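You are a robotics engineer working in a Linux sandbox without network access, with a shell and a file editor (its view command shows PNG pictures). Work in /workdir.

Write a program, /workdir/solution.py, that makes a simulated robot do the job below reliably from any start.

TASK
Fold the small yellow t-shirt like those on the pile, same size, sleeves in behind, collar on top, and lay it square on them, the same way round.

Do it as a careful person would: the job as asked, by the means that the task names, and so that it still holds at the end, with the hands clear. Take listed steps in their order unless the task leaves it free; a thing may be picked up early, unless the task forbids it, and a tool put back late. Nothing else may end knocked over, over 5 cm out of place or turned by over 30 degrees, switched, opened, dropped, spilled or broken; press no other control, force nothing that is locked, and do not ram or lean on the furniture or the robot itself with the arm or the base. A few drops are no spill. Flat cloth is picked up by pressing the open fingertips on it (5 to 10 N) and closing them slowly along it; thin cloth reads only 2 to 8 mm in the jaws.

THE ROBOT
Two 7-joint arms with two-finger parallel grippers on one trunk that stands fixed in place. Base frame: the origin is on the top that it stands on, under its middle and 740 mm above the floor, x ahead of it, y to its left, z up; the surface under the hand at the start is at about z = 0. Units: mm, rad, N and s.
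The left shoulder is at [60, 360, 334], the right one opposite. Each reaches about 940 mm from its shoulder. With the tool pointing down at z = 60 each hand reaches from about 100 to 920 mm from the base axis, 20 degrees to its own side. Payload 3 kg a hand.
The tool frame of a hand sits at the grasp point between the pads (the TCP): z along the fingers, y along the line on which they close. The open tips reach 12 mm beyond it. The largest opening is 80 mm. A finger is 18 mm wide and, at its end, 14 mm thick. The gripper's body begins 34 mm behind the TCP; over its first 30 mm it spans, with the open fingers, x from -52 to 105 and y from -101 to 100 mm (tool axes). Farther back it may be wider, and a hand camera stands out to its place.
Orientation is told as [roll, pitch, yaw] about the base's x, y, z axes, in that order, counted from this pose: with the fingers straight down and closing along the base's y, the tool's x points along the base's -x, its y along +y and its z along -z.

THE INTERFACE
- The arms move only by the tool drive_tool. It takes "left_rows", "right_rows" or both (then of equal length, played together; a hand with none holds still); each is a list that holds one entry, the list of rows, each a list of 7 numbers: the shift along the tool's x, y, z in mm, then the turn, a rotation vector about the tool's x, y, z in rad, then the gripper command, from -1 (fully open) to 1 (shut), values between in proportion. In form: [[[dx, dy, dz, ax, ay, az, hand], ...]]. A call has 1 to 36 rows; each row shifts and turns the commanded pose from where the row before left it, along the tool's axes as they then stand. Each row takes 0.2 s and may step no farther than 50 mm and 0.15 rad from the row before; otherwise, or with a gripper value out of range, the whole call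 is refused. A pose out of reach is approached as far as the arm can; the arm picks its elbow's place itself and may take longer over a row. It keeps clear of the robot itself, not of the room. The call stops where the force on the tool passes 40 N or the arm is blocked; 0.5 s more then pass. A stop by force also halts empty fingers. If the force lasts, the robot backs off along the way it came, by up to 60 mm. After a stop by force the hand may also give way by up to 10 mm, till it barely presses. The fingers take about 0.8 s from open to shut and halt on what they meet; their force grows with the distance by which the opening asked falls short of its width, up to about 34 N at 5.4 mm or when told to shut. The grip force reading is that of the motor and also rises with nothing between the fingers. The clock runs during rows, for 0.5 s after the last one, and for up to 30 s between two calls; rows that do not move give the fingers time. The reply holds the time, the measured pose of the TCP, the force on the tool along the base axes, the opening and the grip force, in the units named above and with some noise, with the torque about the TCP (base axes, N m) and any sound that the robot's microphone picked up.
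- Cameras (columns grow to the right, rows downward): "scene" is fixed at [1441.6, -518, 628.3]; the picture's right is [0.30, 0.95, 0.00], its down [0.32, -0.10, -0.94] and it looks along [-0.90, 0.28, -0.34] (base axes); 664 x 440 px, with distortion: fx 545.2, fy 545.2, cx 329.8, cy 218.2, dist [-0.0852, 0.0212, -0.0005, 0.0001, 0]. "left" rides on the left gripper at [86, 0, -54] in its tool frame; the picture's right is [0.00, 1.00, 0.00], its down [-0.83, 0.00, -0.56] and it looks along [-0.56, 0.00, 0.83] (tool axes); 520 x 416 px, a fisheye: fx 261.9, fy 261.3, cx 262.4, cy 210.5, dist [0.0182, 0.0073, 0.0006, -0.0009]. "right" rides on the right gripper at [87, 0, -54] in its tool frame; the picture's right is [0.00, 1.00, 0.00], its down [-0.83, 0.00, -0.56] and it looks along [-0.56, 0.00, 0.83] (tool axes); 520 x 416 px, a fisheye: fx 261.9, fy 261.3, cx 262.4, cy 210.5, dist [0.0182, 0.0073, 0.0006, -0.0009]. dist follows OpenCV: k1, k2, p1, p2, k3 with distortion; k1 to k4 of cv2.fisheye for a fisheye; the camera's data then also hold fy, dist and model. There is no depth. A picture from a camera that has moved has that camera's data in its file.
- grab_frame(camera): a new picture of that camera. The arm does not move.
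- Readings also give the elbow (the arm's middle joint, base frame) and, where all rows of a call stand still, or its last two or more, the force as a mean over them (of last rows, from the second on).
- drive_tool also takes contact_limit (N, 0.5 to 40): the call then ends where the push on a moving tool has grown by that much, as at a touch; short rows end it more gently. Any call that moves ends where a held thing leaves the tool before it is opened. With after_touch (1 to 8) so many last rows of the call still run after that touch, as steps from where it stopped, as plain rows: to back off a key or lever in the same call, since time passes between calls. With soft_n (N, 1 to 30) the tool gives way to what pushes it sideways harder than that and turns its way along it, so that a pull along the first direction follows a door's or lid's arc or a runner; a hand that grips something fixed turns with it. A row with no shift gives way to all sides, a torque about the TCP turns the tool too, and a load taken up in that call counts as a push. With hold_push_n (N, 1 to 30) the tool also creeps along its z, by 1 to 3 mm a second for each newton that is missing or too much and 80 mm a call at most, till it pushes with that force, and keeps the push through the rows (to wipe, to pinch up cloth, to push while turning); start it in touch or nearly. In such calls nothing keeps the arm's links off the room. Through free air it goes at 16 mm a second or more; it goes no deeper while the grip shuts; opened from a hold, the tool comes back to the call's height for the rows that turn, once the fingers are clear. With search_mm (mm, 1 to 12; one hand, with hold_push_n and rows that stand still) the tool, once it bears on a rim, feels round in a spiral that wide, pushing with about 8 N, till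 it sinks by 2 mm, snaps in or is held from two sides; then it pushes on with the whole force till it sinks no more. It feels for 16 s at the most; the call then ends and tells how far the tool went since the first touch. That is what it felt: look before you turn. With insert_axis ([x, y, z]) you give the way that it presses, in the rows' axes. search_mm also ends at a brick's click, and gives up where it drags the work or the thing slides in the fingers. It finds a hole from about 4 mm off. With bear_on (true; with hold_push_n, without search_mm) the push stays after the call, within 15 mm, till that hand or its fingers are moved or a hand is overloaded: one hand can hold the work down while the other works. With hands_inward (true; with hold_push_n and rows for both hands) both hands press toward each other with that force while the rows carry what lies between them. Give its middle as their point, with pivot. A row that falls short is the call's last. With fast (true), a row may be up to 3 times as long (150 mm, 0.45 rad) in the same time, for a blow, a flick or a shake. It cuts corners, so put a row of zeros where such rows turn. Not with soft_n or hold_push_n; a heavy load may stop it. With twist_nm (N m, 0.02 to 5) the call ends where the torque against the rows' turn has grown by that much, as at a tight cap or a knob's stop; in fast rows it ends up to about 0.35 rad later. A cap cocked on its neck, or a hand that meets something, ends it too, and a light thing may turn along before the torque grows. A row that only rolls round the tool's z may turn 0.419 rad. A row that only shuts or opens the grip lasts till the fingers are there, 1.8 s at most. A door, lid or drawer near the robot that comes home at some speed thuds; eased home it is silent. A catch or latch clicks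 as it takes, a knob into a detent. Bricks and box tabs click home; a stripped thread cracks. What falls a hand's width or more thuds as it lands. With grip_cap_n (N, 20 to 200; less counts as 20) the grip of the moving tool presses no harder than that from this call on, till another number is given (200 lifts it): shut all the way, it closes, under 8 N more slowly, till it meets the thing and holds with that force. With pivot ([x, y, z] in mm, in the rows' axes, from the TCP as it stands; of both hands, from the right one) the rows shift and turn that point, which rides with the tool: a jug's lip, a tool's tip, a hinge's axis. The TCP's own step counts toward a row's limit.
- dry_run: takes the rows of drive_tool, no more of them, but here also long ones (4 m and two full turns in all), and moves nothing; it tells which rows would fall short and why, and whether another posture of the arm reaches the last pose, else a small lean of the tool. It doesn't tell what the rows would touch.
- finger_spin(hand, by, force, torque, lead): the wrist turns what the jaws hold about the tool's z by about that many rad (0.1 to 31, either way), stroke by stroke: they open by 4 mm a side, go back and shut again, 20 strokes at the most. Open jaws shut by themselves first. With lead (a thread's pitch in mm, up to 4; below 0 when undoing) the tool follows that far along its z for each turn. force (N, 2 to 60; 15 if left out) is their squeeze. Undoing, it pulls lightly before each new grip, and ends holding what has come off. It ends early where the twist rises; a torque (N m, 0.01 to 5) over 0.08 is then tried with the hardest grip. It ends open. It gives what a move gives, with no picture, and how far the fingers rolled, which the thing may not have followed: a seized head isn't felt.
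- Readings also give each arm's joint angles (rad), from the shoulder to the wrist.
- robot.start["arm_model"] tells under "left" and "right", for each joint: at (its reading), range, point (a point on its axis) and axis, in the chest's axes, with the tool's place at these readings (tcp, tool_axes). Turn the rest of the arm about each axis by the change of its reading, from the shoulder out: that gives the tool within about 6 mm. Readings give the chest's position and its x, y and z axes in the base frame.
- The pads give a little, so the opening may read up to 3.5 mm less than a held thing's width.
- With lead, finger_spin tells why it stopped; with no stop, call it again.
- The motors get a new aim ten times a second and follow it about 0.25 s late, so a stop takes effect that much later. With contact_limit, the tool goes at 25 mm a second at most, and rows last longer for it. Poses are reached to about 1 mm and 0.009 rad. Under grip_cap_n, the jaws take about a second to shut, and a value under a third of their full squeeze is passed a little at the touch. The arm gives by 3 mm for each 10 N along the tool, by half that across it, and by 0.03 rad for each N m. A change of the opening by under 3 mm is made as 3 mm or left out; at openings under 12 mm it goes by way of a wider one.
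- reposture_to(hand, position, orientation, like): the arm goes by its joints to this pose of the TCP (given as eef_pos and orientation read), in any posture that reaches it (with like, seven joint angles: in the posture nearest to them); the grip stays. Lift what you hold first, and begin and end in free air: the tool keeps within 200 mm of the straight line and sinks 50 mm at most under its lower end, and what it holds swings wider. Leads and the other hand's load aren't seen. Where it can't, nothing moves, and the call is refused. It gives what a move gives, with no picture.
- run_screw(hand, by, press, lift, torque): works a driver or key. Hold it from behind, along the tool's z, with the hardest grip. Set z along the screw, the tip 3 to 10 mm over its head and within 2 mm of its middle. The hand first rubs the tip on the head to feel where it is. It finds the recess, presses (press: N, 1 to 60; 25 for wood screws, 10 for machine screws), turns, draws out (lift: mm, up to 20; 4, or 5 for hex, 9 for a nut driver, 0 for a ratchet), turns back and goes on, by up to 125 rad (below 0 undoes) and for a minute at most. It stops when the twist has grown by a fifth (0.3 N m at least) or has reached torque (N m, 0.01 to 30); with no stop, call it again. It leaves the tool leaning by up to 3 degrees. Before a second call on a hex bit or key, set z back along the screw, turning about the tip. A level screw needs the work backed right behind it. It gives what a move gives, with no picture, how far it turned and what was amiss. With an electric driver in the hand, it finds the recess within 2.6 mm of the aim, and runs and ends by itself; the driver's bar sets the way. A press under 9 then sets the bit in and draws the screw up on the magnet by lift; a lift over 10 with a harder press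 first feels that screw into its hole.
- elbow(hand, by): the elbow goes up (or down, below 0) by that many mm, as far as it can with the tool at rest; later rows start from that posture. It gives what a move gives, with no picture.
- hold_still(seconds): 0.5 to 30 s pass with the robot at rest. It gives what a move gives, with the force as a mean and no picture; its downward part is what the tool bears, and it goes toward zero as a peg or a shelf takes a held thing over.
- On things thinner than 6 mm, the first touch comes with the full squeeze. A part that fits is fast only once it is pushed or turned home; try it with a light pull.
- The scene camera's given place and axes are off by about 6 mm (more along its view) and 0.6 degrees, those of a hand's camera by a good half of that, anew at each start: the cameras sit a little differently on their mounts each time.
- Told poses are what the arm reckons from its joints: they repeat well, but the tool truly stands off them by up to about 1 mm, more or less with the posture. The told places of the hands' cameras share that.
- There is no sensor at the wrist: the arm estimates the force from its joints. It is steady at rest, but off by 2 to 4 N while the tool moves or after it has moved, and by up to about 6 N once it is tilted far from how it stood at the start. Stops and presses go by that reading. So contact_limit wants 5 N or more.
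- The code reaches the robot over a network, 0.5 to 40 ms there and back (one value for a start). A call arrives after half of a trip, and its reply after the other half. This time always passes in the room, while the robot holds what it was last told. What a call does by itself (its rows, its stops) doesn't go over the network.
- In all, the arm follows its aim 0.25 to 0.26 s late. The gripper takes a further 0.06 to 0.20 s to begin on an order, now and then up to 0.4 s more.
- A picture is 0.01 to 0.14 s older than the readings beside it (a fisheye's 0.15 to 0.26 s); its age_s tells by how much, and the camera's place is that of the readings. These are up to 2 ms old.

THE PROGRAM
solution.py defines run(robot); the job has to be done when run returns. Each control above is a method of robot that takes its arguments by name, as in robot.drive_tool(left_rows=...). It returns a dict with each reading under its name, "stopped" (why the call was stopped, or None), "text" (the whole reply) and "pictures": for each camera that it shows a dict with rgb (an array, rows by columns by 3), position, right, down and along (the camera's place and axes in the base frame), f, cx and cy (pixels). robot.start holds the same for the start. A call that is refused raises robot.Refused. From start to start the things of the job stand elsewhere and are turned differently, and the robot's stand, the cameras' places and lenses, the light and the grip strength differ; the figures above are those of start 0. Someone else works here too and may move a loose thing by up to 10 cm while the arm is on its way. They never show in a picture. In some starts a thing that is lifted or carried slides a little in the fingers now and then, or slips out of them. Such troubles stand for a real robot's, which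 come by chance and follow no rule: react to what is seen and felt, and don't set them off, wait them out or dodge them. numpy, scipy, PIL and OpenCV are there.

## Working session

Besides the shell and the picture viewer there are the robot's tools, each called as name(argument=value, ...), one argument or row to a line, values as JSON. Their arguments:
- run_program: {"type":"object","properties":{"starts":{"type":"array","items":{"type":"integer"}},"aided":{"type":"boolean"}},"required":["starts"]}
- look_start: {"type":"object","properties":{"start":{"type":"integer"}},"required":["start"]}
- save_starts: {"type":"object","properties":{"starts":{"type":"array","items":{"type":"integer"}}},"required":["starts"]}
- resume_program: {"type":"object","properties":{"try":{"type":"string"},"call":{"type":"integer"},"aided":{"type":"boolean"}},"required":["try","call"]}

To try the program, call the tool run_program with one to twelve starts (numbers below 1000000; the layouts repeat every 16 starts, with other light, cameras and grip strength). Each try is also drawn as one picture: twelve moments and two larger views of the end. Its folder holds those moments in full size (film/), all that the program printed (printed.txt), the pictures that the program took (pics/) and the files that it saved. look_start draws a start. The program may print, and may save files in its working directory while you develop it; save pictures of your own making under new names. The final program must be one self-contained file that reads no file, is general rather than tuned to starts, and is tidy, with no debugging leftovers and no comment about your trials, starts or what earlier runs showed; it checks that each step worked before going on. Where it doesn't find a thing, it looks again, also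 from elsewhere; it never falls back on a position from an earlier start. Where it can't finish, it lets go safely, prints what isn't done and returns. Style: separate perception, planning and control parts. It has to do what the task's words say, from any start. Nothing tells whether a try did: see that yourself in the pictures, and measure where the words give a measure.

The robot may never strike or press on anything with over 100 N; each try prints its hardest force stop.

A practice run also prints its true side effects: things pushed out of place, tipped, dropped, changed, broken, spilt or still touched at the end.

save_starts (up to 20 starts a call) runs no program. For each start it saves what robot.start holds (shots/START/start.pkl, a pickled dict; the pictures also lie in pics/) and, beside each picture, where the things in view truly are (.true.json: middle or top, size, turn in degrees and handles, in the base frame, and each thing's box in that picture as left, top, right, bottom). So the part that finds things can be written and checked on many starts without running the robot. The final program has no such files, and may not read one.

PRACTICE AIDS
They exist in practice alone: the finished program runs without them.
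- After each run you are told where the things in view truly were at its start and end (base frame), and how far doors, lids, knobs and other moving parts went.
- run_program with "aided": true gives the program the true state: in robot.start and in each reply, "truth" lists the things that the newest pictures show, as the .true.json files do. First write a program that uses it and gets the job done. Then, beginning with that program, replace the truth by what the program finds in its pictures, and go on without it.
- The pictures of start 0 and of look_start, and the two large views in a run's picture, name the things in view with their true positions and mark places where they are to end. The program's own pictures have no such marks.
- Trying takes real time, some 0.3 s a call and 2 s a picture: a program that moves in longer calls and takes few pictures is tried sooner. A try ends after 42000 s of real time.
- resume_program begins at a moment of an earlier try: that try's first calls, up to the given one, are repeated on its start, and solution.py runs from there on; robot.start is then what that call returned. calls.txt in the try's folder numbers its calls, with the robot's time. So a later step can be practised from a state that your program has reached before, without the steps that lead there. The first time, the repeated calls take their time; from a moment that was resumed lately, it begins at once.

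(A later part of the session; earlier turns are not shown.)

```bash
cd /workdir; for s in 8 15 0 2 12 4; do echo "== $s"; grep -av "^   truth" runs/016_start$s/log.txt | cut -c1-190; done; python3 dev/views.py 016 0.6 2 8
```

```text
== 8
table {'front': np.float64(518.0), 'right': np.float64(-900.0), 'left': np.float64(498.0)}
look 0 score -570 flap 0.65 #10 t=11.7 real=18 l: [340, -77, 430] F[0.1, 0.7, 0.1] w44.0 r: [340, -338, 430] F[-0.5, -0.5, -0.3] w44.0
pinched span None #17 t=30.0 real=374 l: [414, -138, 21] F[-1.1, 0.2, 3.2] w6.4 r: [378, -336, 45] F[-0.1, -0.8, -2.0] w0.0
lifted #18 t=33.1 real=471 l: [429, -134, 480] F[0.6, 0.2, -1.6] w4.0 r: [428, -524, 480] F[-1.1, -1.2, -0.9] w0.0
stretched 370 #18 t=33.1 real=471 l: [429, -134, 480] F[0.6, 0.2, -1.6] w4.0 r: [428, -524, 480] F[-1.1, -1.2, -0.9] w0.0
laid #20 t=39.0 real=648 l: [161, -145, 44] F[-0.2, -0.7, -0.8] w4.0 r: [161, -516, 44] F[-0.2, 0.3, -0.6] w0.0
look 1 score -212 flap 0.59 #23 t=42.4 real=687 l: [340, -199, 429] F[-0.4, 0.3, -0.3] w44.0 r: [338, -459, 430] F[0.4, -0.5, -0.1] w44.0
pinched span None #27 t=55.3 real=987 l: [253, -49, 15] F[0.5, -0.1, 2.6] w4.2 r: [476, -211, 16] F[1.2, -0.9, 4.3] w7.4
lifted #28 t=59.3 real=1086 l: [430, -191, 480] F[-0.2, -0.2, -0.6] w4.2 r: [431, -467, 480] F[0.1, -0.5, 1.1] w7.0
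stretched 432 #34 t=64.6 real=1212 l: [429, -96, 481] F[1.4, -3.9, -0.9] w4.2 r: [430, -563, 480] F[-0.4, 3.3, -1.2] w7.0
laid #36 t=70.0 real=1330 l: [155, -113, 24] F[-0.4, -0.6, 0.9] w4.2 r: [154, -546, 25] F[1.4, -1.4, 0.1] w6.8
look 2 score -285 flap 0.69 #39 t=73.5 real=1405 l: [340, -199, 430] F[-1.4, -1.1, -0.6] w44.2 r: [341, -459, 431] F[-0.1, -0.6, -0.9] w43.8
   !! #43 stopped in row 2 (right hand): the force on the tool passed its limit at 54 N (the readings are from after the stop); th [162.9, -121.0, 15.4] [167.4, -553.5, 17.7]
pinched span None #43 t=83.3 real=1619 l: [163, -121, 15] F[0.3, -0.3, 0.9] w4.0 r: [167, -554, 18] F[2.7, -0.8, 1.8] w5.6
lifted #44 t=88.1 real=1750 l: [428, -114, 480] F[0.1, -1.7, -0.7] w4.0 r: [429, -547, 478] F[0.8, 0.8, -1.7] w5.6
stretched 428 #45 t=88.8 real=1767 l: [428, -98, 480] F[-0.3, -3.6, -1.0] w4.0 r: [429, -562, 478] F[0.8, 2.5, -1.3] w5.6
laid #47 t=94.7 real=1912 l: [154, -116, 24] F[-0.7, -1.4, -1.3] w4.0 r: [156, -544, 22] F[1.8, -1.0, -1.5] w5.6
   ~ elbow left t 99.1 [0.7, 0.3, 0.5, 1.4, -0.2, 1.5, -0.4]
look 3 score -315 flap 0.68 #51 t=99.1 real=1983 l: [339, -200, 431] F[0.0, -0.8, -0.6] w44.0 r: [340, -460, 428] F[0.2, -0.3, -0.9] w43.6
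no grips
== 15
table {'front': np.float64(468.0), 'right': np.float64(-554.0), 'left': np.float64(798.0)}
look 0 score -550 flap 0.50 #10 t=10.5 real=15 l: [340, 355, 430] F[-1.2, 2.4, -1.3] w44.1 r: [341, 94, 429] F[0.4, -1.0, 0.5] w44.1
pinched span None #17 t=24.4 real=326 l: [358, 274, 20] F[0.5, 3.2, 8.9] w0.0 r: [331, 78, 44] F[-0.6, -1.1, 0.2] w2.1
lifted #18 t=27.6 real=414 l: [428, 196, 480] F[-0.6, 2.3, 0.2] w0.0 r: [425, -193, 482] F[0.4, -0.8, -0.4] w2.1
stretched 370 #18 t=27.6 real=414 l: [428, 196, 480] F[-0.6, 2.3, 0.2] w0.0 r: [425, -193, 482] F[0.4, -0.8, -0.4] w2.1
laid #20 t=32.9 real=572 l: [156, 185, 23] F[1.1, 2.6, -0.6] w0.0 r: [155, -185, 23] F[1.6, -2.1, 4.0] w2.1
look 1 score 38 flap 0.50 #23 t=37.0 real=648 l: [338, 132, 430] F[1.4, 3.1, -0.9] w44.4 r: [336, -128, 430] F[-1.0, -0.2, 0.5] w44.1
pinched span None #27 t=47.5 real=895 l: [208, -222, 26] F[1.1, 0.4, 3.5] w7.3 r: [429, -240, 20] F[-0.7, 1.2, 4.3] w5.9
lifted #28 t=51.2 real=1022 l: [429, 112, 480] F[0.7, 3.0, 1.9] w7.0 r: [429, -109, 479] F[0.6, -1.3, -1.1] w5.2
stretched 214 #29 t=52.0 real=1041 l: [429, 126, 479] F[0.8, -2.8, -0.5] w7.0 r: [429, -125, 479] F[0.7, 4.7, 0.1] w5.2
laid #31 t=57.2 real=1174 l: [155, 106, 26] F[2.6, 0.5, 8.2] w7.0 r: [155, -109, 24] F[1.4, -0.7, 3.6] w5.2
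look 2 score 257 flap 0.55 #34 t=61.3 real=1242 l: [339, 131, 430] F[2.2, 3.0, -0.6] w44.1 r: [340, -130, 430] F[-0.7, -0.3, -0.9] w44.1
pinched span None #38 t=73.9 real=1441 l: [348, 95, 15] F[-0.6, 1.2, 3.8] w4.2 r: [321, -138, 15] F[0.3, -0.1, 6.6] w4.9
lifted #39 t=77.0 real=1510 l: [429, 117, 481] F[1.3, 0.5, -0.4] w4.2 r: [429, -117, 480] F[0.3, -0.6, 0.0] w4.5
   !! #44 stopped in row 1 (right hand): the held thing left the tool; the commanded pose is now the measured one [429.6, 197.7, 480.2] [427.7, -196.1, 480.2]
TROUBLE a move fell short: stopped in row 1 (right hand): the held thing left the tool; the commanded pose is now the measured one
trouble #44 t=80.9 real=1574 l: [430, 198, 480] F[0.5, 2.2, 0.4] w4.2 r: [428, -196, 480] F[1.1, 1.4, 0.3] w0.0
look 3 score 81 flap 0.39 #49 t=84.1 real=1637 l: [340, 130, 430] F[-0.4, 2.2, 0.7] w44.1 r: [339, -130, 430] F[1.5, -0.6, 1.1] w43.8
pinched span None #56 t=98.8 real=1905 l: [398, 309, 16] F[2.6, 2.1, 8.1] w3.1 r: [382, 111, 44] F[-0.2, -0.4, -0.2] w4.5
lifted #57 t=101.9 real=1956 l: [432, 99, 479] F[1.1, 1.9, 0.0] w2.8 r: [429, -98, 481] F[-0.1, 1.2, -0.3] w4.5
stretched 419 #65 t=107.9 real=2040 l: [432, 227, 480] F[0.5, -1.8, -0.6] w2.8 r: [430, -224, 482] F[0.4, 5.2, -0.1] w4.5
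laid #67 t=113.3 real=2144 l: [168, 209, 24] F[1.6, -2.1, 0.0] w2.8 r: [169, -210, 26] F[3.1, 1.1, 1.6] w4.5
look 4 score 464 flap 0.28 #70 t=117.4 real=2173 l: [343, 130, 430] F[0.5, 2.0, 0.6] w44.1 r: [340, -128, 431] F[1.2, -2.4, -0.8] w44.4
   !! #73 stopped in row 7 (right hand): the force on the tool passed its limit at 63 N (the readings are from after the stop); th [398.6, 92.4, 15.2] [238.1, -226.4, 16.9]
pinched span None #74 t=127.1 real=2260 l: [399, 92, 15] F[0.2, 0.2, 2.8] w3.8 r: [239, -226, 17] F[-0.2, -1.0, 7.0] w4.5
lifted #75 t=130.1 real=2312 l: [429, 179, 480] F[1.7, -1.1, 0.2] w3.8 r: [430, -180, 480] F[0.0, -0.1, 0.1] w4.2
stretched 383 #77 t=131.6 real=2340 l: [429, 209, 480] F[0.0, -3.0, 0.0] w3.8 r: [429, -210, 480] F[-0.5, 6.5, 0.1] w4.2
laid #79 t=136.3 real=2426 l: [154, 192, 24] F[1.9, 1.4, 0.3] w3.8 r: [155, -192, 24] F[1.9, -1.1, 1.7] w4.2
== 0
table {'front': np.float64(510.0), 'right': np.float64(-890.0), 'left': np.float64(592.0)}
look 0 score -555 flap 0.52 #10 t=10.7 real=15 l: [341, 9, 429] F[0.6, 0.9, -1.0] w43.9 r: [339, -250, 430] F[0.1, -0.9, -0.6] w43.9
pinched span None #17 t=25.0 real=388 l: [402, -55, 14] F[-0.1, -0.6, 3.0] w0.0 r: [318, -237, 45] F[-0.2, 0.4, 0.5] w7.3
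   !! #18 stopped in row 8 (left hand): the held thing left the tool; the commanded pose is now the measured one [412.4, -89.0, 272.2] [367.8, -366.4, 289.3]
TROUBLE a move fell short: stopped in row 8 (left hand): the held thing left the tool; the commanded pose is now the measured one
trouble #18 t=27.2 real=474 l: [412, -89, 272] F[0.2, -0.8, -2.5] w0.0 r: [368, -366, 289] F[-0.8, -0.7, 0.5] w7.3
look 1 score -697 flap 0.67 #23 t=31.4 real=572 l: [340, 11, 430] F[0.6, 0.1, 0.6] w44.2 r: [340, -249, 430] F[-0.2, 0.2, 0.2] w44.2
pinched span None #30 t=51.3 real=1128 l: [422, -285, 19] F[1.1, -0.1, 1.5] w5.6 r: [452, -481, 44] F[-0.8, -0.9, 0.5] w5.9
lifted #31 t=54.1 real=1198 l: [428, -231, 479] F[0.1, -1.1, -2.5] w5.3 r: [426, -427, 479] F[-0.5, -0.5, -1.9] w5.9
stretched 290 #35 t=57.2 real=1278 l: [427, -167, 479] F[2.2, -4.8, -0.7] w5.3 r: [427, -491, 479] F[-0.4, 4.1, 0.4] w5.9
laid #37 t=61.9 real=1394 l: [205, -184, 45] F[0.7, 0.8, -0.6] w5.3 r: [204, -474, 43] F[0.8, -1.0, 0.0] w5.0
look 2 score 303 flap 0.46 #40 t=65.4 real=1424 l: [339, -200, 430] F[0.0, -0.7, -1.1] w44.2 r: [338, -457, 429] F[-0.1, -0.1, 0.2] w43.9
pinched span None #44 t=78.3 real=1622 l: [215, -110, 15] F[0.4, -0.5, 1.7] w4.6 r: [409, -384, 16] F[0.1, -0.6, 5.4] w5.0
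lifted #45 t=81.5 real=1685 l: [431, -161, 480] F[1.2, -0.9, -1.6] w4.6 r: [428, -498, 479] F[0.4, -0.6, 0.2] w5.0
stretched 427 #49 t=84.6 real=1744 l: [429, -99, 480] F[0.8, -5.1, -0.8] w4.3 r: [429, -561, 479] F[-1.2, 4.3, 0.1] w5.0
laid #51 t=89.6 real=1845 l: [155, -116, 25] F[0.7, -0.9, 0.2] w4.3 r: [154, -542, 23] F[-0.3, 1.4, -0.1] w5.0
look 3 score 652 flap 0.32 #54 t=93.2 real=1874 l: [341, -200, 430] F[-0.3, 0.8, -1.8] w44.6 r: [338, -459, 429] F[-0.3, -0.1, -0.9] w43.9
pinched span None #58 t=102.7 real=1992 l: [214, -99, 18] F[0.8, -1.5, 2.9] w4.6 r: [406, -429, 15] F[0.7, 0.5, 3.8] w3.6
lifted #59 t=105.8 real=2065 l: [430, -136, 481] F[-0.6, -1.5, -1.7] w4.6 r: [428, -523, 479] F[-0.8, -0.5, -0.8] w3.6
stretched 393 #61 t=107.3 real=2092 l: [429, -107, 480] F[0.3, -8.9, -0.2] w4.6 r: [429, -553, 478] F[-1.3, 7.5, 0.1] w3.6
laid #63 t=112.4 real=2194 l: [154, -133, 25] F[1.7, 1.0, -1.5] w4.6 r: [155, -527, 22] F[-0.2, -0.9, 0.4] w3.6
look 4 score 791 flap 0.22 #66 t=116.6 real=2225 l: [341, -198, 430] F[0.6, 1.0, -0.9] w43.6 r: [338, -462, 429] F[-0.9, -0.9, 0.0] w43.6
pinched span None #70 t=126.7 real=2311 l: [159, -127, 19] F[0.8, -1.3, 3.4] w5.0 r: [440, -194, 16] F[-0.5, 0.2, 3.8] w3.6
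lifted #71 t=130.3 real=2378 l: [431, -185, 479] F[0.7, -0.2, -0.7] w4.6 r: [429, -476, 479] F[-1.0, 0.4, -1.5] w3.3
stretched 305 #73 t=131.9 real=2405 l: [430, -156, 480] F[-0.3, -7.4, 0.1] w4.6 r: [430, -505, 479] F[-1.0, 6.3, 0.4] w3.3
laid #75 t=136.6 real=2485 l: [199, -178, 46] F[1.3, -1.4, -1.5] w4.6 r: [197, -483, 44] F[-0.1, -0.6, -1.9] w3.3
== 2
table {'front': np.float64(514.0), 'right': np.float64(-788.0), 'left': np.float64(694.0)}
look 0 score -540 flap 0.52 #10 t=11.2 real=17 l: [340, 142, 430] F[0.7, 1.6, -0.9] w44.0 r: [340, -118, 430] F[0.8, 0.3, 0.9] w44.0
pinched span None #17 t=30.2 real=443 l: [297, 96, 15] F[0.1, 0.7, 2.1] w3.2 r: [152, -43, 45] F[0.4, -0.4, 1.9] w3.8
lifted #18 t=35.5 real=628 l: [431, -230, 479] F[-0.7, 1.9, -3.4] w3.0 r: [425, -432, 481] F[0.9, 0.0, 0.3] w3.8
stretched 316 #23 t=39.1 real=747 l: [430, -151, 479] F[0.8, -4.5, -2.0] w3.0 r: [425, -511, 482] F[0.9, 5.7, 0.4] w3.8
laid #25 t=45.8 real=954 l: [192, -171, 45] F[0.5, 1.8, -1.7] w3.0 r: [192, -488, 44] F[0.3, 1.6, 0.7] w3.6
look 1 score 268 flap 0.52 #29 t=50.3 real=1005 l: [340, -200, 430] F[0.4, 1.9, -1.0] w43.8 r: [336, -460, 430] F[1.2, 0.2, 2.2] w43.6
pinched span None #33 t=64.2 real=1219 l: [221, -164, 16] F[-0.4, 1.1, 2.1] w4.0 r: [328, -445, 16] F[-0.1, 2.0, 6.4] w3.2
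lifted #34 t=70.2 real=1346 l: [430, -180, 480] F[0.3, 0.2, -1.5] w3.6 r: [430, -480, 480] F[-0.2, 1.3, 0.2] w3.2
stretched 451 #40 t=75.2 real=1445 l: [429, -86, 480] F[0.7, -4.1, -2.1] w2.2 r: [430, -574, 480] F[0.3, 6.1, 1.5] w3.2
laid #42 t=83.1 real=1609 l: [155, -104, 24] F[1.5, -0.6, 0.4] w2.2 r: [154, -556, 24] F[1.0, 2.3, 1.7] w3.2
look 2 score 525 flap 0.29 #45 t=87.7 real=1639 l: [341, -200, 430] F[0.5, 2.9, -0.6] w43.6 r: [341, -460, 430] F[0.9, -0.1, 0.5] w43.6
pinched span None #49 t=100.8 real=1799 l: [142, -137, 16] F[-0.5, 1.7, 1.9] w3.2 r: [416, -253, 16] F[0.2, -0.4, 5.4] w3.6
lifted #50 t=104.1 real=1880 l: [430, -181, 480] F[1.1, 1.3, -2.3] w3.2 r: [429, -481, 479] F[1.1, -0.2, 0.6] w3.4
stretched 347 #53 t=106.4 real=1919 l: [429, -135, 479] F[0.8, -6.0, -2.2] w3.2 r: [430, -526, 478] F[1.0, 7.7, 2.3] w3.4
laid #55 t=112.4 real=2024 l: [177, -156, 24] F[-1.1, 0.7, -0.4] w3.2 r: [176, -504, 22] F[0.4, 1.1, 1.5] w3.2
look 3 score 542 flap 0.03 #58 t=116.9 real=2056 l: [340, -200, 430] F[0.7, 1.2, -1.0] w43.6 r: [340, -461, 429] F[1.5, -0.3, 1.2] w43.2
pinched span None #62 t=125.7 real=2130 l: [396, -131, 15] F[0.4, 0.4, 1.3] w5.0 r: [424, -502, 15] F[-0.2, 0.2, 7.5] w3.0
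lifted #63 t=128.6 real=2178 l: [429, -142, 480] F[0.8, 1.0, -1.8] w5.0 r: [431, -516, 479] F[1.9, -1.0, 0.4] w3.0
stretched 418 #66 t=130.8 real=2209 l: [428, -96, 479] F[0.4, -7.0, -3.1] w5.0 r: [432, -562, 479] F[1.3, 7.8, 0.7] w3.0
laid #68 t=135.8 real=2290 l: [154, -121, 24] F[1.2, 1.2, -1.3] w4.8 r: [155, -540, 24] F[1.9, 1.4, 2.2] w3.0
look 4 score 467 flap 0.27 #71 t=139.3 real=2322 l: [340, -198, 430] F[-0.4, 1.2, -1.3] w43.8 r: [341, -460, 429] F[0.0, -0.3, 0.9] w44.0
   !! #75 stopped in row 2 (right hand): the force on the tool passed its limit at 53 N (the readings are from after the stop); th [340.1, -180.6, 15.1] [252.2, -544.6, 18.2]
pinched span 368 #75 t=148.9 real=2419 l: [340, -181, 15] F[1.0, 1.4, -0.6] w2.2 r: [252, -545, 18] F[1.4, 0.3, 3.5] w2.8
lifted #76 t=152.4 real=2470 l: [430, -146, 400] F[-1.2, 2.4, -1.5] w2.2 r: [429, -514, 399] F[0.4, 0.2, 0.5] w2.8
laid #78 t=158.0 real=2540 l: [163, -146, 24] F[0.9, 1.5, -1.0] w2.2 r: [163, -514, 22] F[2.4, -0.5, 3.1] w2.8
== 12
table {'front': np.float64(516.0), 'right': np.float64(-786.0), 'left': np.float64(698.0)}
white {'left': 0.0}
white #10 t=12.5 real=20 l: [394, 263, 53] F[0.7, -0.3, 2.6] w0.0 r: [400, -330, 440] F[0.2, -1.0, -1.8] w44.1
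white up #11 t=13.4 real=22 l: [393, 264, 129] F[-1.1, -0.6, 0.3] w0.0 r: [400, -330, 440] F[0.6, -0.8, -1.5] w44.1
look 0 score -536 flap 0.54 #18 t=20.1 real=34 l: [339, 144, 430] F[-1.8, 0.0, -1.2] w44.3 r: [339, -117, 430] F[1.4, -1.9, 0.0] w44.1
   !! #22 stopped in row 3 (right hand): the held thing left the tool; the commanded pose is now the measured one [339.0, 143.8, 429.6] [303.8, -122.2, 43.8]
TROUBLE a move fell short: stopped in row 3 (right hand): the held thing left the tool; the commanded pose is now the measured one
trouble #22 t=27.6 real=183 l: [339, 144, 430] F[-1.2, 0.3, -0.7] w44.3 r: [304, -122, 44] F[0.9, -1.2, -1.6] w0.0
look 1 score -559 flap 0.56 #27 t=31.6 real=199 l: [338, 144, 429] F[0.7, 0.0, 0.0] w44.3 r: [340, -117, 430] F[-0.7, -1.4, -1.7] w44.1
   !! #33 stopped in row 7 (left hand): the force on the tool passed its limit at 40 N (the readings are from after the stop); the [344.2, 40.3, 12.9] [306.0, -154.6, 44.1]
   !! #34 stopped in row 2 (left hand): the force on the tool passed its limit at 40 N (the readings are from after the stop); the [344.4, 40.3, 13.0] [306.0, -154.6, 44.1]
pinched span None #35 t=45.7 real=557 l: [344, 40, 13] F[-0.5, 0.3, 0.7] w0.0 r: [306, -155, 44] F[0.1, 0.0, -0.8] w4.9
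lifted #36 t=49.2 real=669 l: [429, -134, 480] F[-1.1, 0.9, -0.1] w0.0 r: [428, -524, 481] F[1.1, 0.2, -0.5] w4.9
stretched 370 #36 t=49.2 real=669 l: [429, -134, 480] F[-1.1, 0.9, -0.1] w0.0 r: [428, -524, 481] F[1.1, 0.2, -0.5] w4.9
laid #38 t=55.1 real=870 l: [161, -145, 45] F[-0.9, -1.0, 1.0] w0.0 r: [161, -516, 44] F[-1.4, 1.4, -0.4] w4.2
look 2 score -235 flap 0.56 #41 t=58.1 real=921 l: [340, -199, 431] F[-1.2, 0.8, -1.1] w43.9 r: [338, -459, 430] F[-0.5, -2.2, -0.6] w44.3
pinched span None #48 t=76.0 real=1267 l: [322, -412, 17] F[-2.5, 1.3, 2.6] w4.2 r: [391, -601, 45] F[2.5, -0.6, -0.6] w2.9
lifted #49 t=79.1 real=1330 l: [430, -230, 481] F[-0.5, 1.3, -0.5] w4.2 r: [430, -429, 480] F[-0.9, -1.9, -0.6] w2.9
stretched 379 #56 t=84.0 real=1424 l: [429, -121, 480] F[-0.3, -6.2, -0.4] w4.2 r: [430, -539, 480] F[1.1, 5.4, -0.7] w2.9
laid #58 t=89.3 real=1534 l: [156, -140, 24] F[-0.4, -0.8, 2.3] w4.2 r: [154, -519, 24] F[0.1, -1.4, 0.9] w2.9
   ~ elbow left t 93.8 [0.7, 0.3, 0.5, 1.4, -0.2, 1.5, -0.4]
look 3 score 406 flap 0.27 #62 t=93.8 real=1571 l: [340, -200, 430] F[-0.8, -1.6, -0.5] w44.1 r: [340, -458, 429] F[-0.1, -2.0, -1.7] w44.3
pinched span None #66 t=102.8 real=1668 l: [389, -176, 15] F[-1.6, -1.5, 1.8] w3.6 r: [356, -501, 16] F[-0.9, 0.2, 0.7] w3.0
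lifted #67 t=105.7 real=1725 l: [429, -167, 481] F[-1.3, 0.3, -1.3] w3.6 r: [428, -492, 479] F[1.3, 1.8, 0.0] w3.0
stretched 345 #69 t=107.1 real=1745 l: [429, -137, 481] F[-1.2, -6.7, -0.1] w3.6 r: [429, -524, 479] F[0.8, 5.3, -1.5] w3.0
laid #71 t=112.9 real=1857 l: [178, -158, 24] F[0.9, 0.5, 0.4] w3.6 r: [178, -503, 22] F[-2.3, -1.6, -2.8] w2.9
look 4 score 751 flap 0.02 #74 t=117.0 real=1892 l: [340, -202, 430] F[-0.3, -0.4, 0.5] w43.5 r: [339, -459, 428] F[-1.3, -2.4, 0.7] w44.3
pinched span 368 #78 t=130.0 real=2017 l: [375, -113, 15] F[-0.4, 0.2, 2.0] w4.4 r: [471, -470, 15] F[0.8, -0.9, 0.6] w3.2
lifted #79 t=132.7 real=2065 l: [430, -146, 400] F[-0.5, -1.0, -0.2] w4.4 r: [428, -514, 400] F[0.3, -0.2, -3.3] w3.2
laid #81 t=137.6 real=2155 l: [162, -146, 23] F[-0.8, -0.5, -0.2] w4.4 r: [161, -513, 24] F[0.5, -2.0, -1.5] w3.0
== 4
table {'front': np.float64(516.0), 'right': np.float64(-696.0), 'left': np.float64(782.0)}
look 0 score -572 flap 0.57 #10 t=9.8 real=16 l: [340, 197, 430] F[0.1, 1.8, 0.2] w44.0 r: [341, -62, 429] F[-0.3, 0.3, 0.4] w44.0
pinched span None #17 t=27.3 real=539 l: [267, 120, 21] F[0.3, -0.5, 4.0] w7.1 r: [351, -60, 44] F[0.9, -1.0, -1.7] w4.9
lifted #18 t=30.4 real=674 l: [432, 102, 479] F[-0.3, 1.7, -1.6] w6.8 r: [432, -99, 479] F[1.1, -0.8, -0.1] w4.8
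stretched 229 #20 t=31.8 real=733 l: [431, 133, 478] F[1.1, -4.1, 0.1] w6.8 r: [432, -130, 479] F[0.4, 3.4, -0.2] w4.7
laid #22 t=36.9 real=922 l: [157, 115, 28] F[5.4, 1.2, 14.5] w6.6 r: [156, -115, 26] F[3.6, 0.9, 9.7] w4.6
look 1 score -38 flap 0.49 #25 t=41.3 real=1010 l: [341, 131, 429] F[-0.6, 0.7, -0.3] w43.6 r: [342, -129, 429] F[0.8, -0.8, -0.8] w43.6
   !! #29 stopped in row 2 (right hand): the force on the tool passed its limit at 50 N (the readings are from after the stop); th [242.9, 80.8, 17.6] [338.8, -179.7, 14.8]
pinched span None #29 t=50.4 real=1160 l: [243, 81, 18] F[-0.7, 1.6, 2.8] w4.2 r: [339, -180, 15] F[-0.2, -1.0, 10.1] w4.0
lifted #30 t=53.5 real=1229 l: [430, 139, 480] F[0.4, 0.8, -0.6] w4.1 r: [430, -140, 480] F[-0.1, -1.2, -1.2] w3.9
stretched 296 #32 t=55.0 real=1256 l: [429, 170, 479] F[0.1, -5.7, 0.1] w4.1 r: [430, -170, 479] F[0.1, 6.3, -0.8] w3.9
laid #34 t=60.0 real=1355 l: [154, 149, 24] F[2.5, 0.9, 1.6] w4.2 r: [154, -148, 24] F[0.8, 2.2, -0.4] w3.9
   ~ elbow right t 65.2 [0.5, -0.5, 0.1, 2.3, 0.1, 1.5, -1.0]
look 2 score -117 flap 0.63 #38 t=65.2 real=1400 l: [340, 131, 429] F[0.3, 1.7, 0.3] w44.2 r: [340, -131, 430] F[0.7, -0.3, -1.0] w43.9
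pinched span None #45 t=79.6 real=1768 l: [217, 193, 19] F[0.8, 2.4, 7.1] w9.2 r: [288, -12, 25] F[0.6, -0.4, 5.2] w7.3
lifted #46 t=83.2 real=1878 l: [431, 110, 480] F[-0.2, 1.5, 0.2] w8.9 r: [428, -111, 480] F[0.4, -0.3, -0.7] w6.9
stretched 268 #49 t=85.3 real=1922 l: [430, 156, 480] F[0.2, -5.6, -1.3] w8.9 r: [428, -157, 479] F[0.7, 6.5, -1.3] w6.9
laid #51 t=90.5 real=2059 l: [154, 135, 25] F[3.1, 1.0, 3.0] w8.7 r: [155, -133, 26] F[5.2, 0.1, 18.3] w6.8
look 3 score -29 flap 0.54 #54 t=95.5 real=2156 l: [340, 131, 430] F[0.0, 0.6, -0.5] w43.7 r: [338, -132, 428] F[0.7, 0.5, -1.1] w43.9
pinched span None #61 t=107.2 real=2346 l: [148, 129, 22] F[2.8, 1.9, 6.7] w9.3 r: [338, -40, 16] F[-0.4, -0.5, 4.4] w3.2
lifted #62 t=113.7 real=2491 l: [430, 128, 480] F[0.8, 0.4, -1.3] w8.4 r: [430, -129, 479] F[0.4, -0.1, -0.3] w3.1
TROUBLE the arms cannot follow the way safely
trouble #62 t=113.7 real=2491 l: [430, 128, 480] F[0.8, 0.4, -1.3] w8.4 r: [430, -129, 479] F[0.4, -0.1, -0.3] w3.1
TROUBLE the arms cannot follow the way safely
trouble #64 t=116.3 real=2527 l: [430, 128, 480] F[0.9, 0.7, -1.0] w44.4 r: [430, -131, 479] F[0.2, 0.7, -0.8] w44.5
```

View /workdir/tmp/a.png

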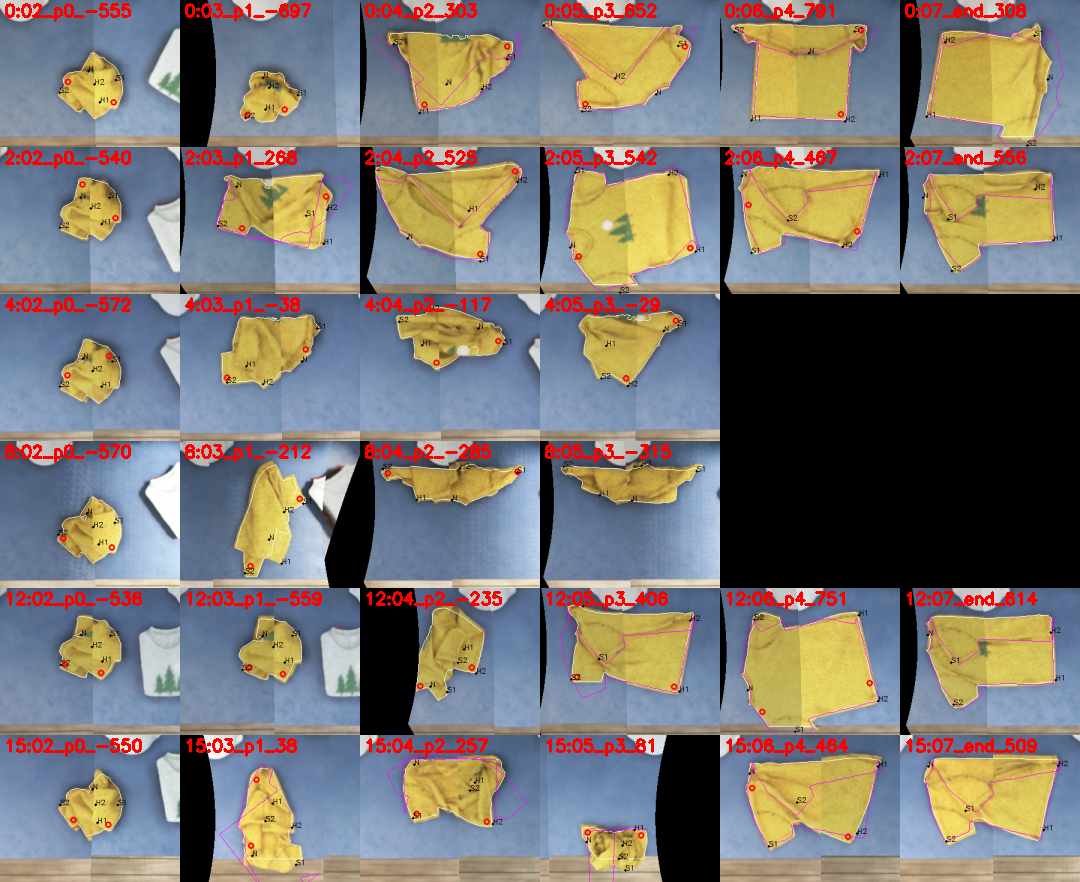

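```bash
cd /workdir; grep -a "force on the tool" runs/0{07,08,09,10,11,12,13,14,15}_*/{log,printed}.txt 2>/dev/null | cut -c1-200 | head; sed -n 68,80p runs/016_start2/calls.txt | cut -c1-220; cat runs/016_start15/printed.txt | head; python3 - <<'E'
import cv2, numpy as np, glob
ims=[]
for s,n in ((12,6),(12,7),(2,5),(2,7)):
    f=glob.glob('/workdir/runs/016_start%d/v%02d*'%(s,n))[0]; im=cv2.imread(f)[60:300,140:420]; ims.append(cv2.resize(im,None,fx=1.9,fy=1.9,interpolation=cv2.INTER_CUBIC))
cv2.imwrite('/workdir/tmp/a.png',np.vstack([np.hstack(ims[:2]),np.hstack(ims[2:])]))
E
```

```text
runs/008_start6/printed.txt:   !! t=16.0 right off 8 stopped in row 2 (right hand): the force on the tool passed its limit at 46 N (the readings are from after the stop); the commanded pose is now the
runs/008_start6/printed.txt:   !! t=16.9 right off 38 stopped in row 2 (right hand): the force on the tool passed its limit at 53 N (the readings are from after the stop); the commanded pose is now th
runs/008_start6/printed.txt:   !! t=18.2 right off 56 stopped in row 4 (right hand): the force on the tool passed its limit at 42 N (the readings are from after the stop); the commanded pose is now th
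runs/009_start1/log.txt:   !! #12 stopped in row 3 (left hand): the force on the tool passed its limit at 47 N (the readings are from after the stop); the [282.1, 128.4, 15.5] [329.5, -250.2, 70.4]
runs/015_start0/log.txt:   !! #17 stopped in row 15 (right hand): the force on the tool passed its limit at 50 N (the readings are from after the stop); t [459.1, -143.1, 392.4] [464.7, -515.3, 388.3]
runs/015_start0/log.txt:   !! #22 stopped in row 11 (right hand): the force on the tool passed its limit at 47 N (the readings are from after the stop) (h [456.6, -136.8, 382.9] [447.9, -281.6, 360.0]
runs/015_start0/log.txt:   !! #23 stopped in row 4 (right hand): the force on the tool passed its limit at 45 N (the readings are from after the stop) (ha [465.0, -122.5, 372.3] [453.9, -282.7, 355.3]
runs/015_start12/log.txt:   !! #15 stopped in row 30 (left hand): the force on the tool passed its limit at 49 N (the readings are from after the stop) (ha [350.6, -414.5, 186.3] [359.7, -549.8, 167.2
runs/015_start12/log.txt:   !! #16 stopped in row 2 (right hand): the force on the tool passed its limit at 47 N (the readings are from after the stop) (ha [350.6, -419.3, 178.9] [358.7, -551.9, 165.6
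runs/015_start12/log.txt:   !! #43 stopped in row 26 (right hand): the force on the tool passed its limit at 61 N (the readings are from after the stop) (h [487.2, -453.8, 161.6] [472.0, -501.5, 150.6
68 135.8 s drive_tool
69 139.3 s drive_tool
70 139.3 s grab_frame
71 139.3 s grab_frame
72 142.9 s drive_tool
73 144.9 s drive_tool
74 146.8 s drive_tool
75 148.9 s drive_tool
76 152.4 s drive_tool
77 152.4 s grab_frame
78 158.0 s drive_tool
79 161.5 s drive_tool
80 161.5 s grab_frame
```

View /workdir/tmp/a.png

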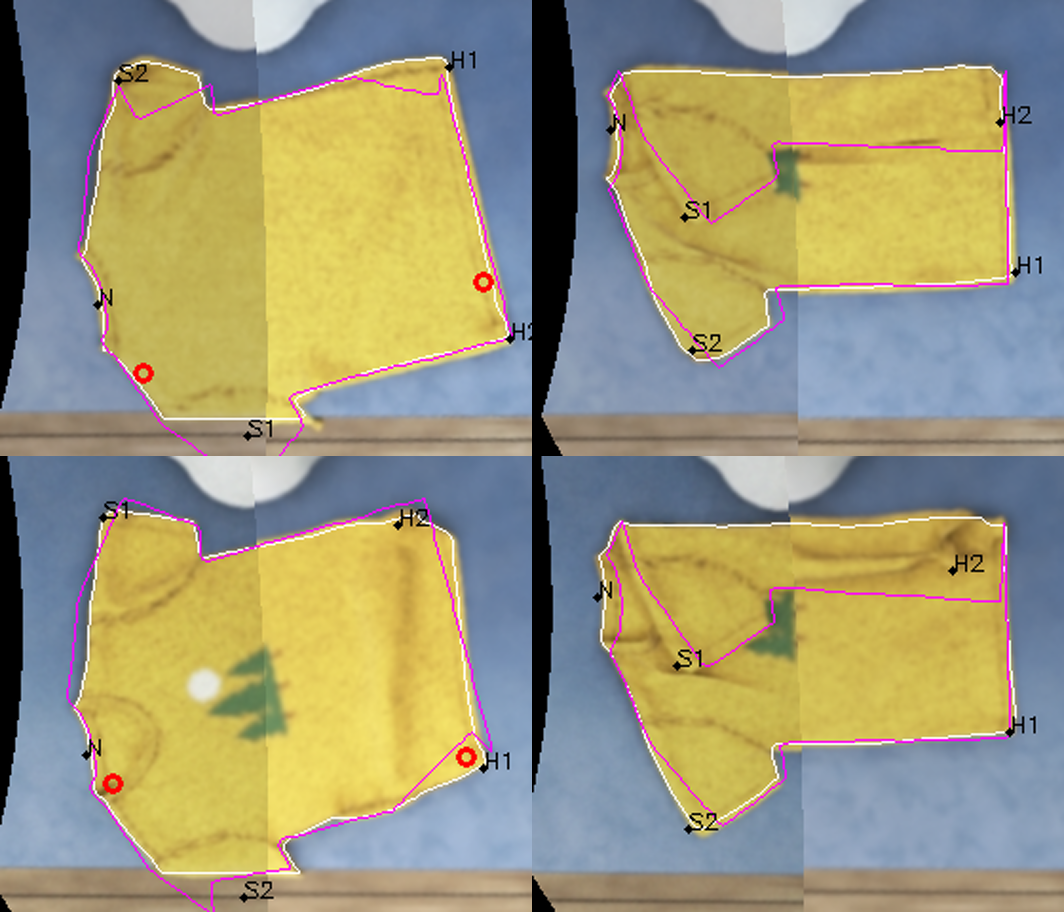

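```bash
cd /workdir; grep -n "hold_push" dev/*.py | cut -c1-220; cat dev/lib7.py | sed -n 1,65p | cut -c1-200; grep -n "def pinch" -A28 dev/base.py | cut -c1-200; tail -n 2 tmp/learn_a.txt; tail -n 2 tmp/learn_b.txt
```

```text
dev/base.py:78:                if reply["stopped"] or "hold_push_n" in opts or off > 8:
dev/e2.py:16:    r = A.drive({"right": [[0] * 6 + [g] for g in np.linspace(-0.3, 1, 8)] + [[0] * 6 + [1]] * 2}, hold_push_n=7)
dev/e5.py:24:    A.jaws(grabs, [jaw(width / 2), 1, 1], hold_push_n=7)


def W(pos=None, **k):
    if pos is not None:
        k["pos"] = np.array(pos, float)
    return k


PARK = {"left": (400, 480, 380), "right": (380, -660, 380)}


def go(A, h, pos, yaw, pitch=0.0):
    if not A.travel(h, pos, yaw, pitch):
        print("   travel failed, moving")
        A.move({h: [W(pos, yaw=yaw, pitch=pitch)]})


def view(A, h, y, tag, x=380, z=420):
    go(A, h, (x, y, z), 0, 0.3)
    A.stay([h], [A.gap[h]])
    im = ortho(A.picture(h), 4)
    m = shirt_mask(im)
    LAST["T"] = truth()
    snap(im, tag, m, corners=LAST["T"])
    return m


def pinch(A, grabs, width=44):
    """grabs: hand -> (point, yaw)"""
    for h, (p, yaw) in grabs.items():
        go(A, h, at(p, 150), yaw)
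    A.move({h: [W(at(p, 90), gap=width), W(at(p, 34))] for h, (p, c) in grabs.items()})
    for h, (p, c) in grabs.items():
        A.move({h: [W(at(p, 8))]}, speed=25, contact_limit=6)
    if LAST.get("quick"):
        A.move({h: [W(A.aim[h][0] - [0, 0, 1.0 + 0.06 * k], gap=max(width * (1 - k / 7), 0)) for k in range(11)] for h in grabs})
        for k in range(3):
            if max(A.width(h) for h in grabs) > 9:
                A.stay(grabs, [0])
    else:
        A.move({h: [W(A.aim[h][0] - [0, 0, 1.0]), W(gap=width / 2), W(gap=0)] for h in grabs})
    show(A, "shut", grabs)


def tip_grab(h, m, p, along, near=None):
    u = inward(m, p)
    q, c = (p + u * 10, u) if along else (p + u * 20, perp(u))
    yaw = hand_yaw(h, q, c)
    if near is not None:
        yaw = near + wrap(yaw - near, np.pi)
    return q, yaw


def farthest(m, p):
    c = outline(m)
    return c[np.argmax(norm(c - p[:2]))]


def release(A, hands, gap=36, up=130):
    A.move({h: [W(gap=gap), W(), W(A.aim[h][0] + [0, 0, 40], speed=100), W(A.aim[h][0] + [0, 0, up])] for h in hands})


def lift_elbow(A, h):
    if abs(A.state[h + "_joint angles"][2]) > 0.3:
        A.state.update(A.robot.elbow(hand=h, by=250))
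148 [[59, 51, 36, 52, 41], [75, 85, 54, 81, 44], [86, 78, 97, 58, 87], [85, 78, 83, 77, 78], [89, 90, 88, 89, 90]]
149 [[50, 26, 40, 50, 45], [49, 44, 50, 44, 39], [39, 36, 42, 45, 49], [46, 39, 54, 47, 42], [46, 53, 40, 58, 42]]
238 [[25, 35, 27, 34, 34], [41, 45, 43, 32, 36], [36, 42, 43, 30, 52], [59, 43, 37, 38, 50], [60, 54, 60, 48, 56]]
239 [[62, 57, 54, 54, 72], [69, 86, 58, 65, 62], [64, 49, 63, 63, 80], [66, 49, 73, 68, 73], [70, 62, 64, 56, 78]]
```

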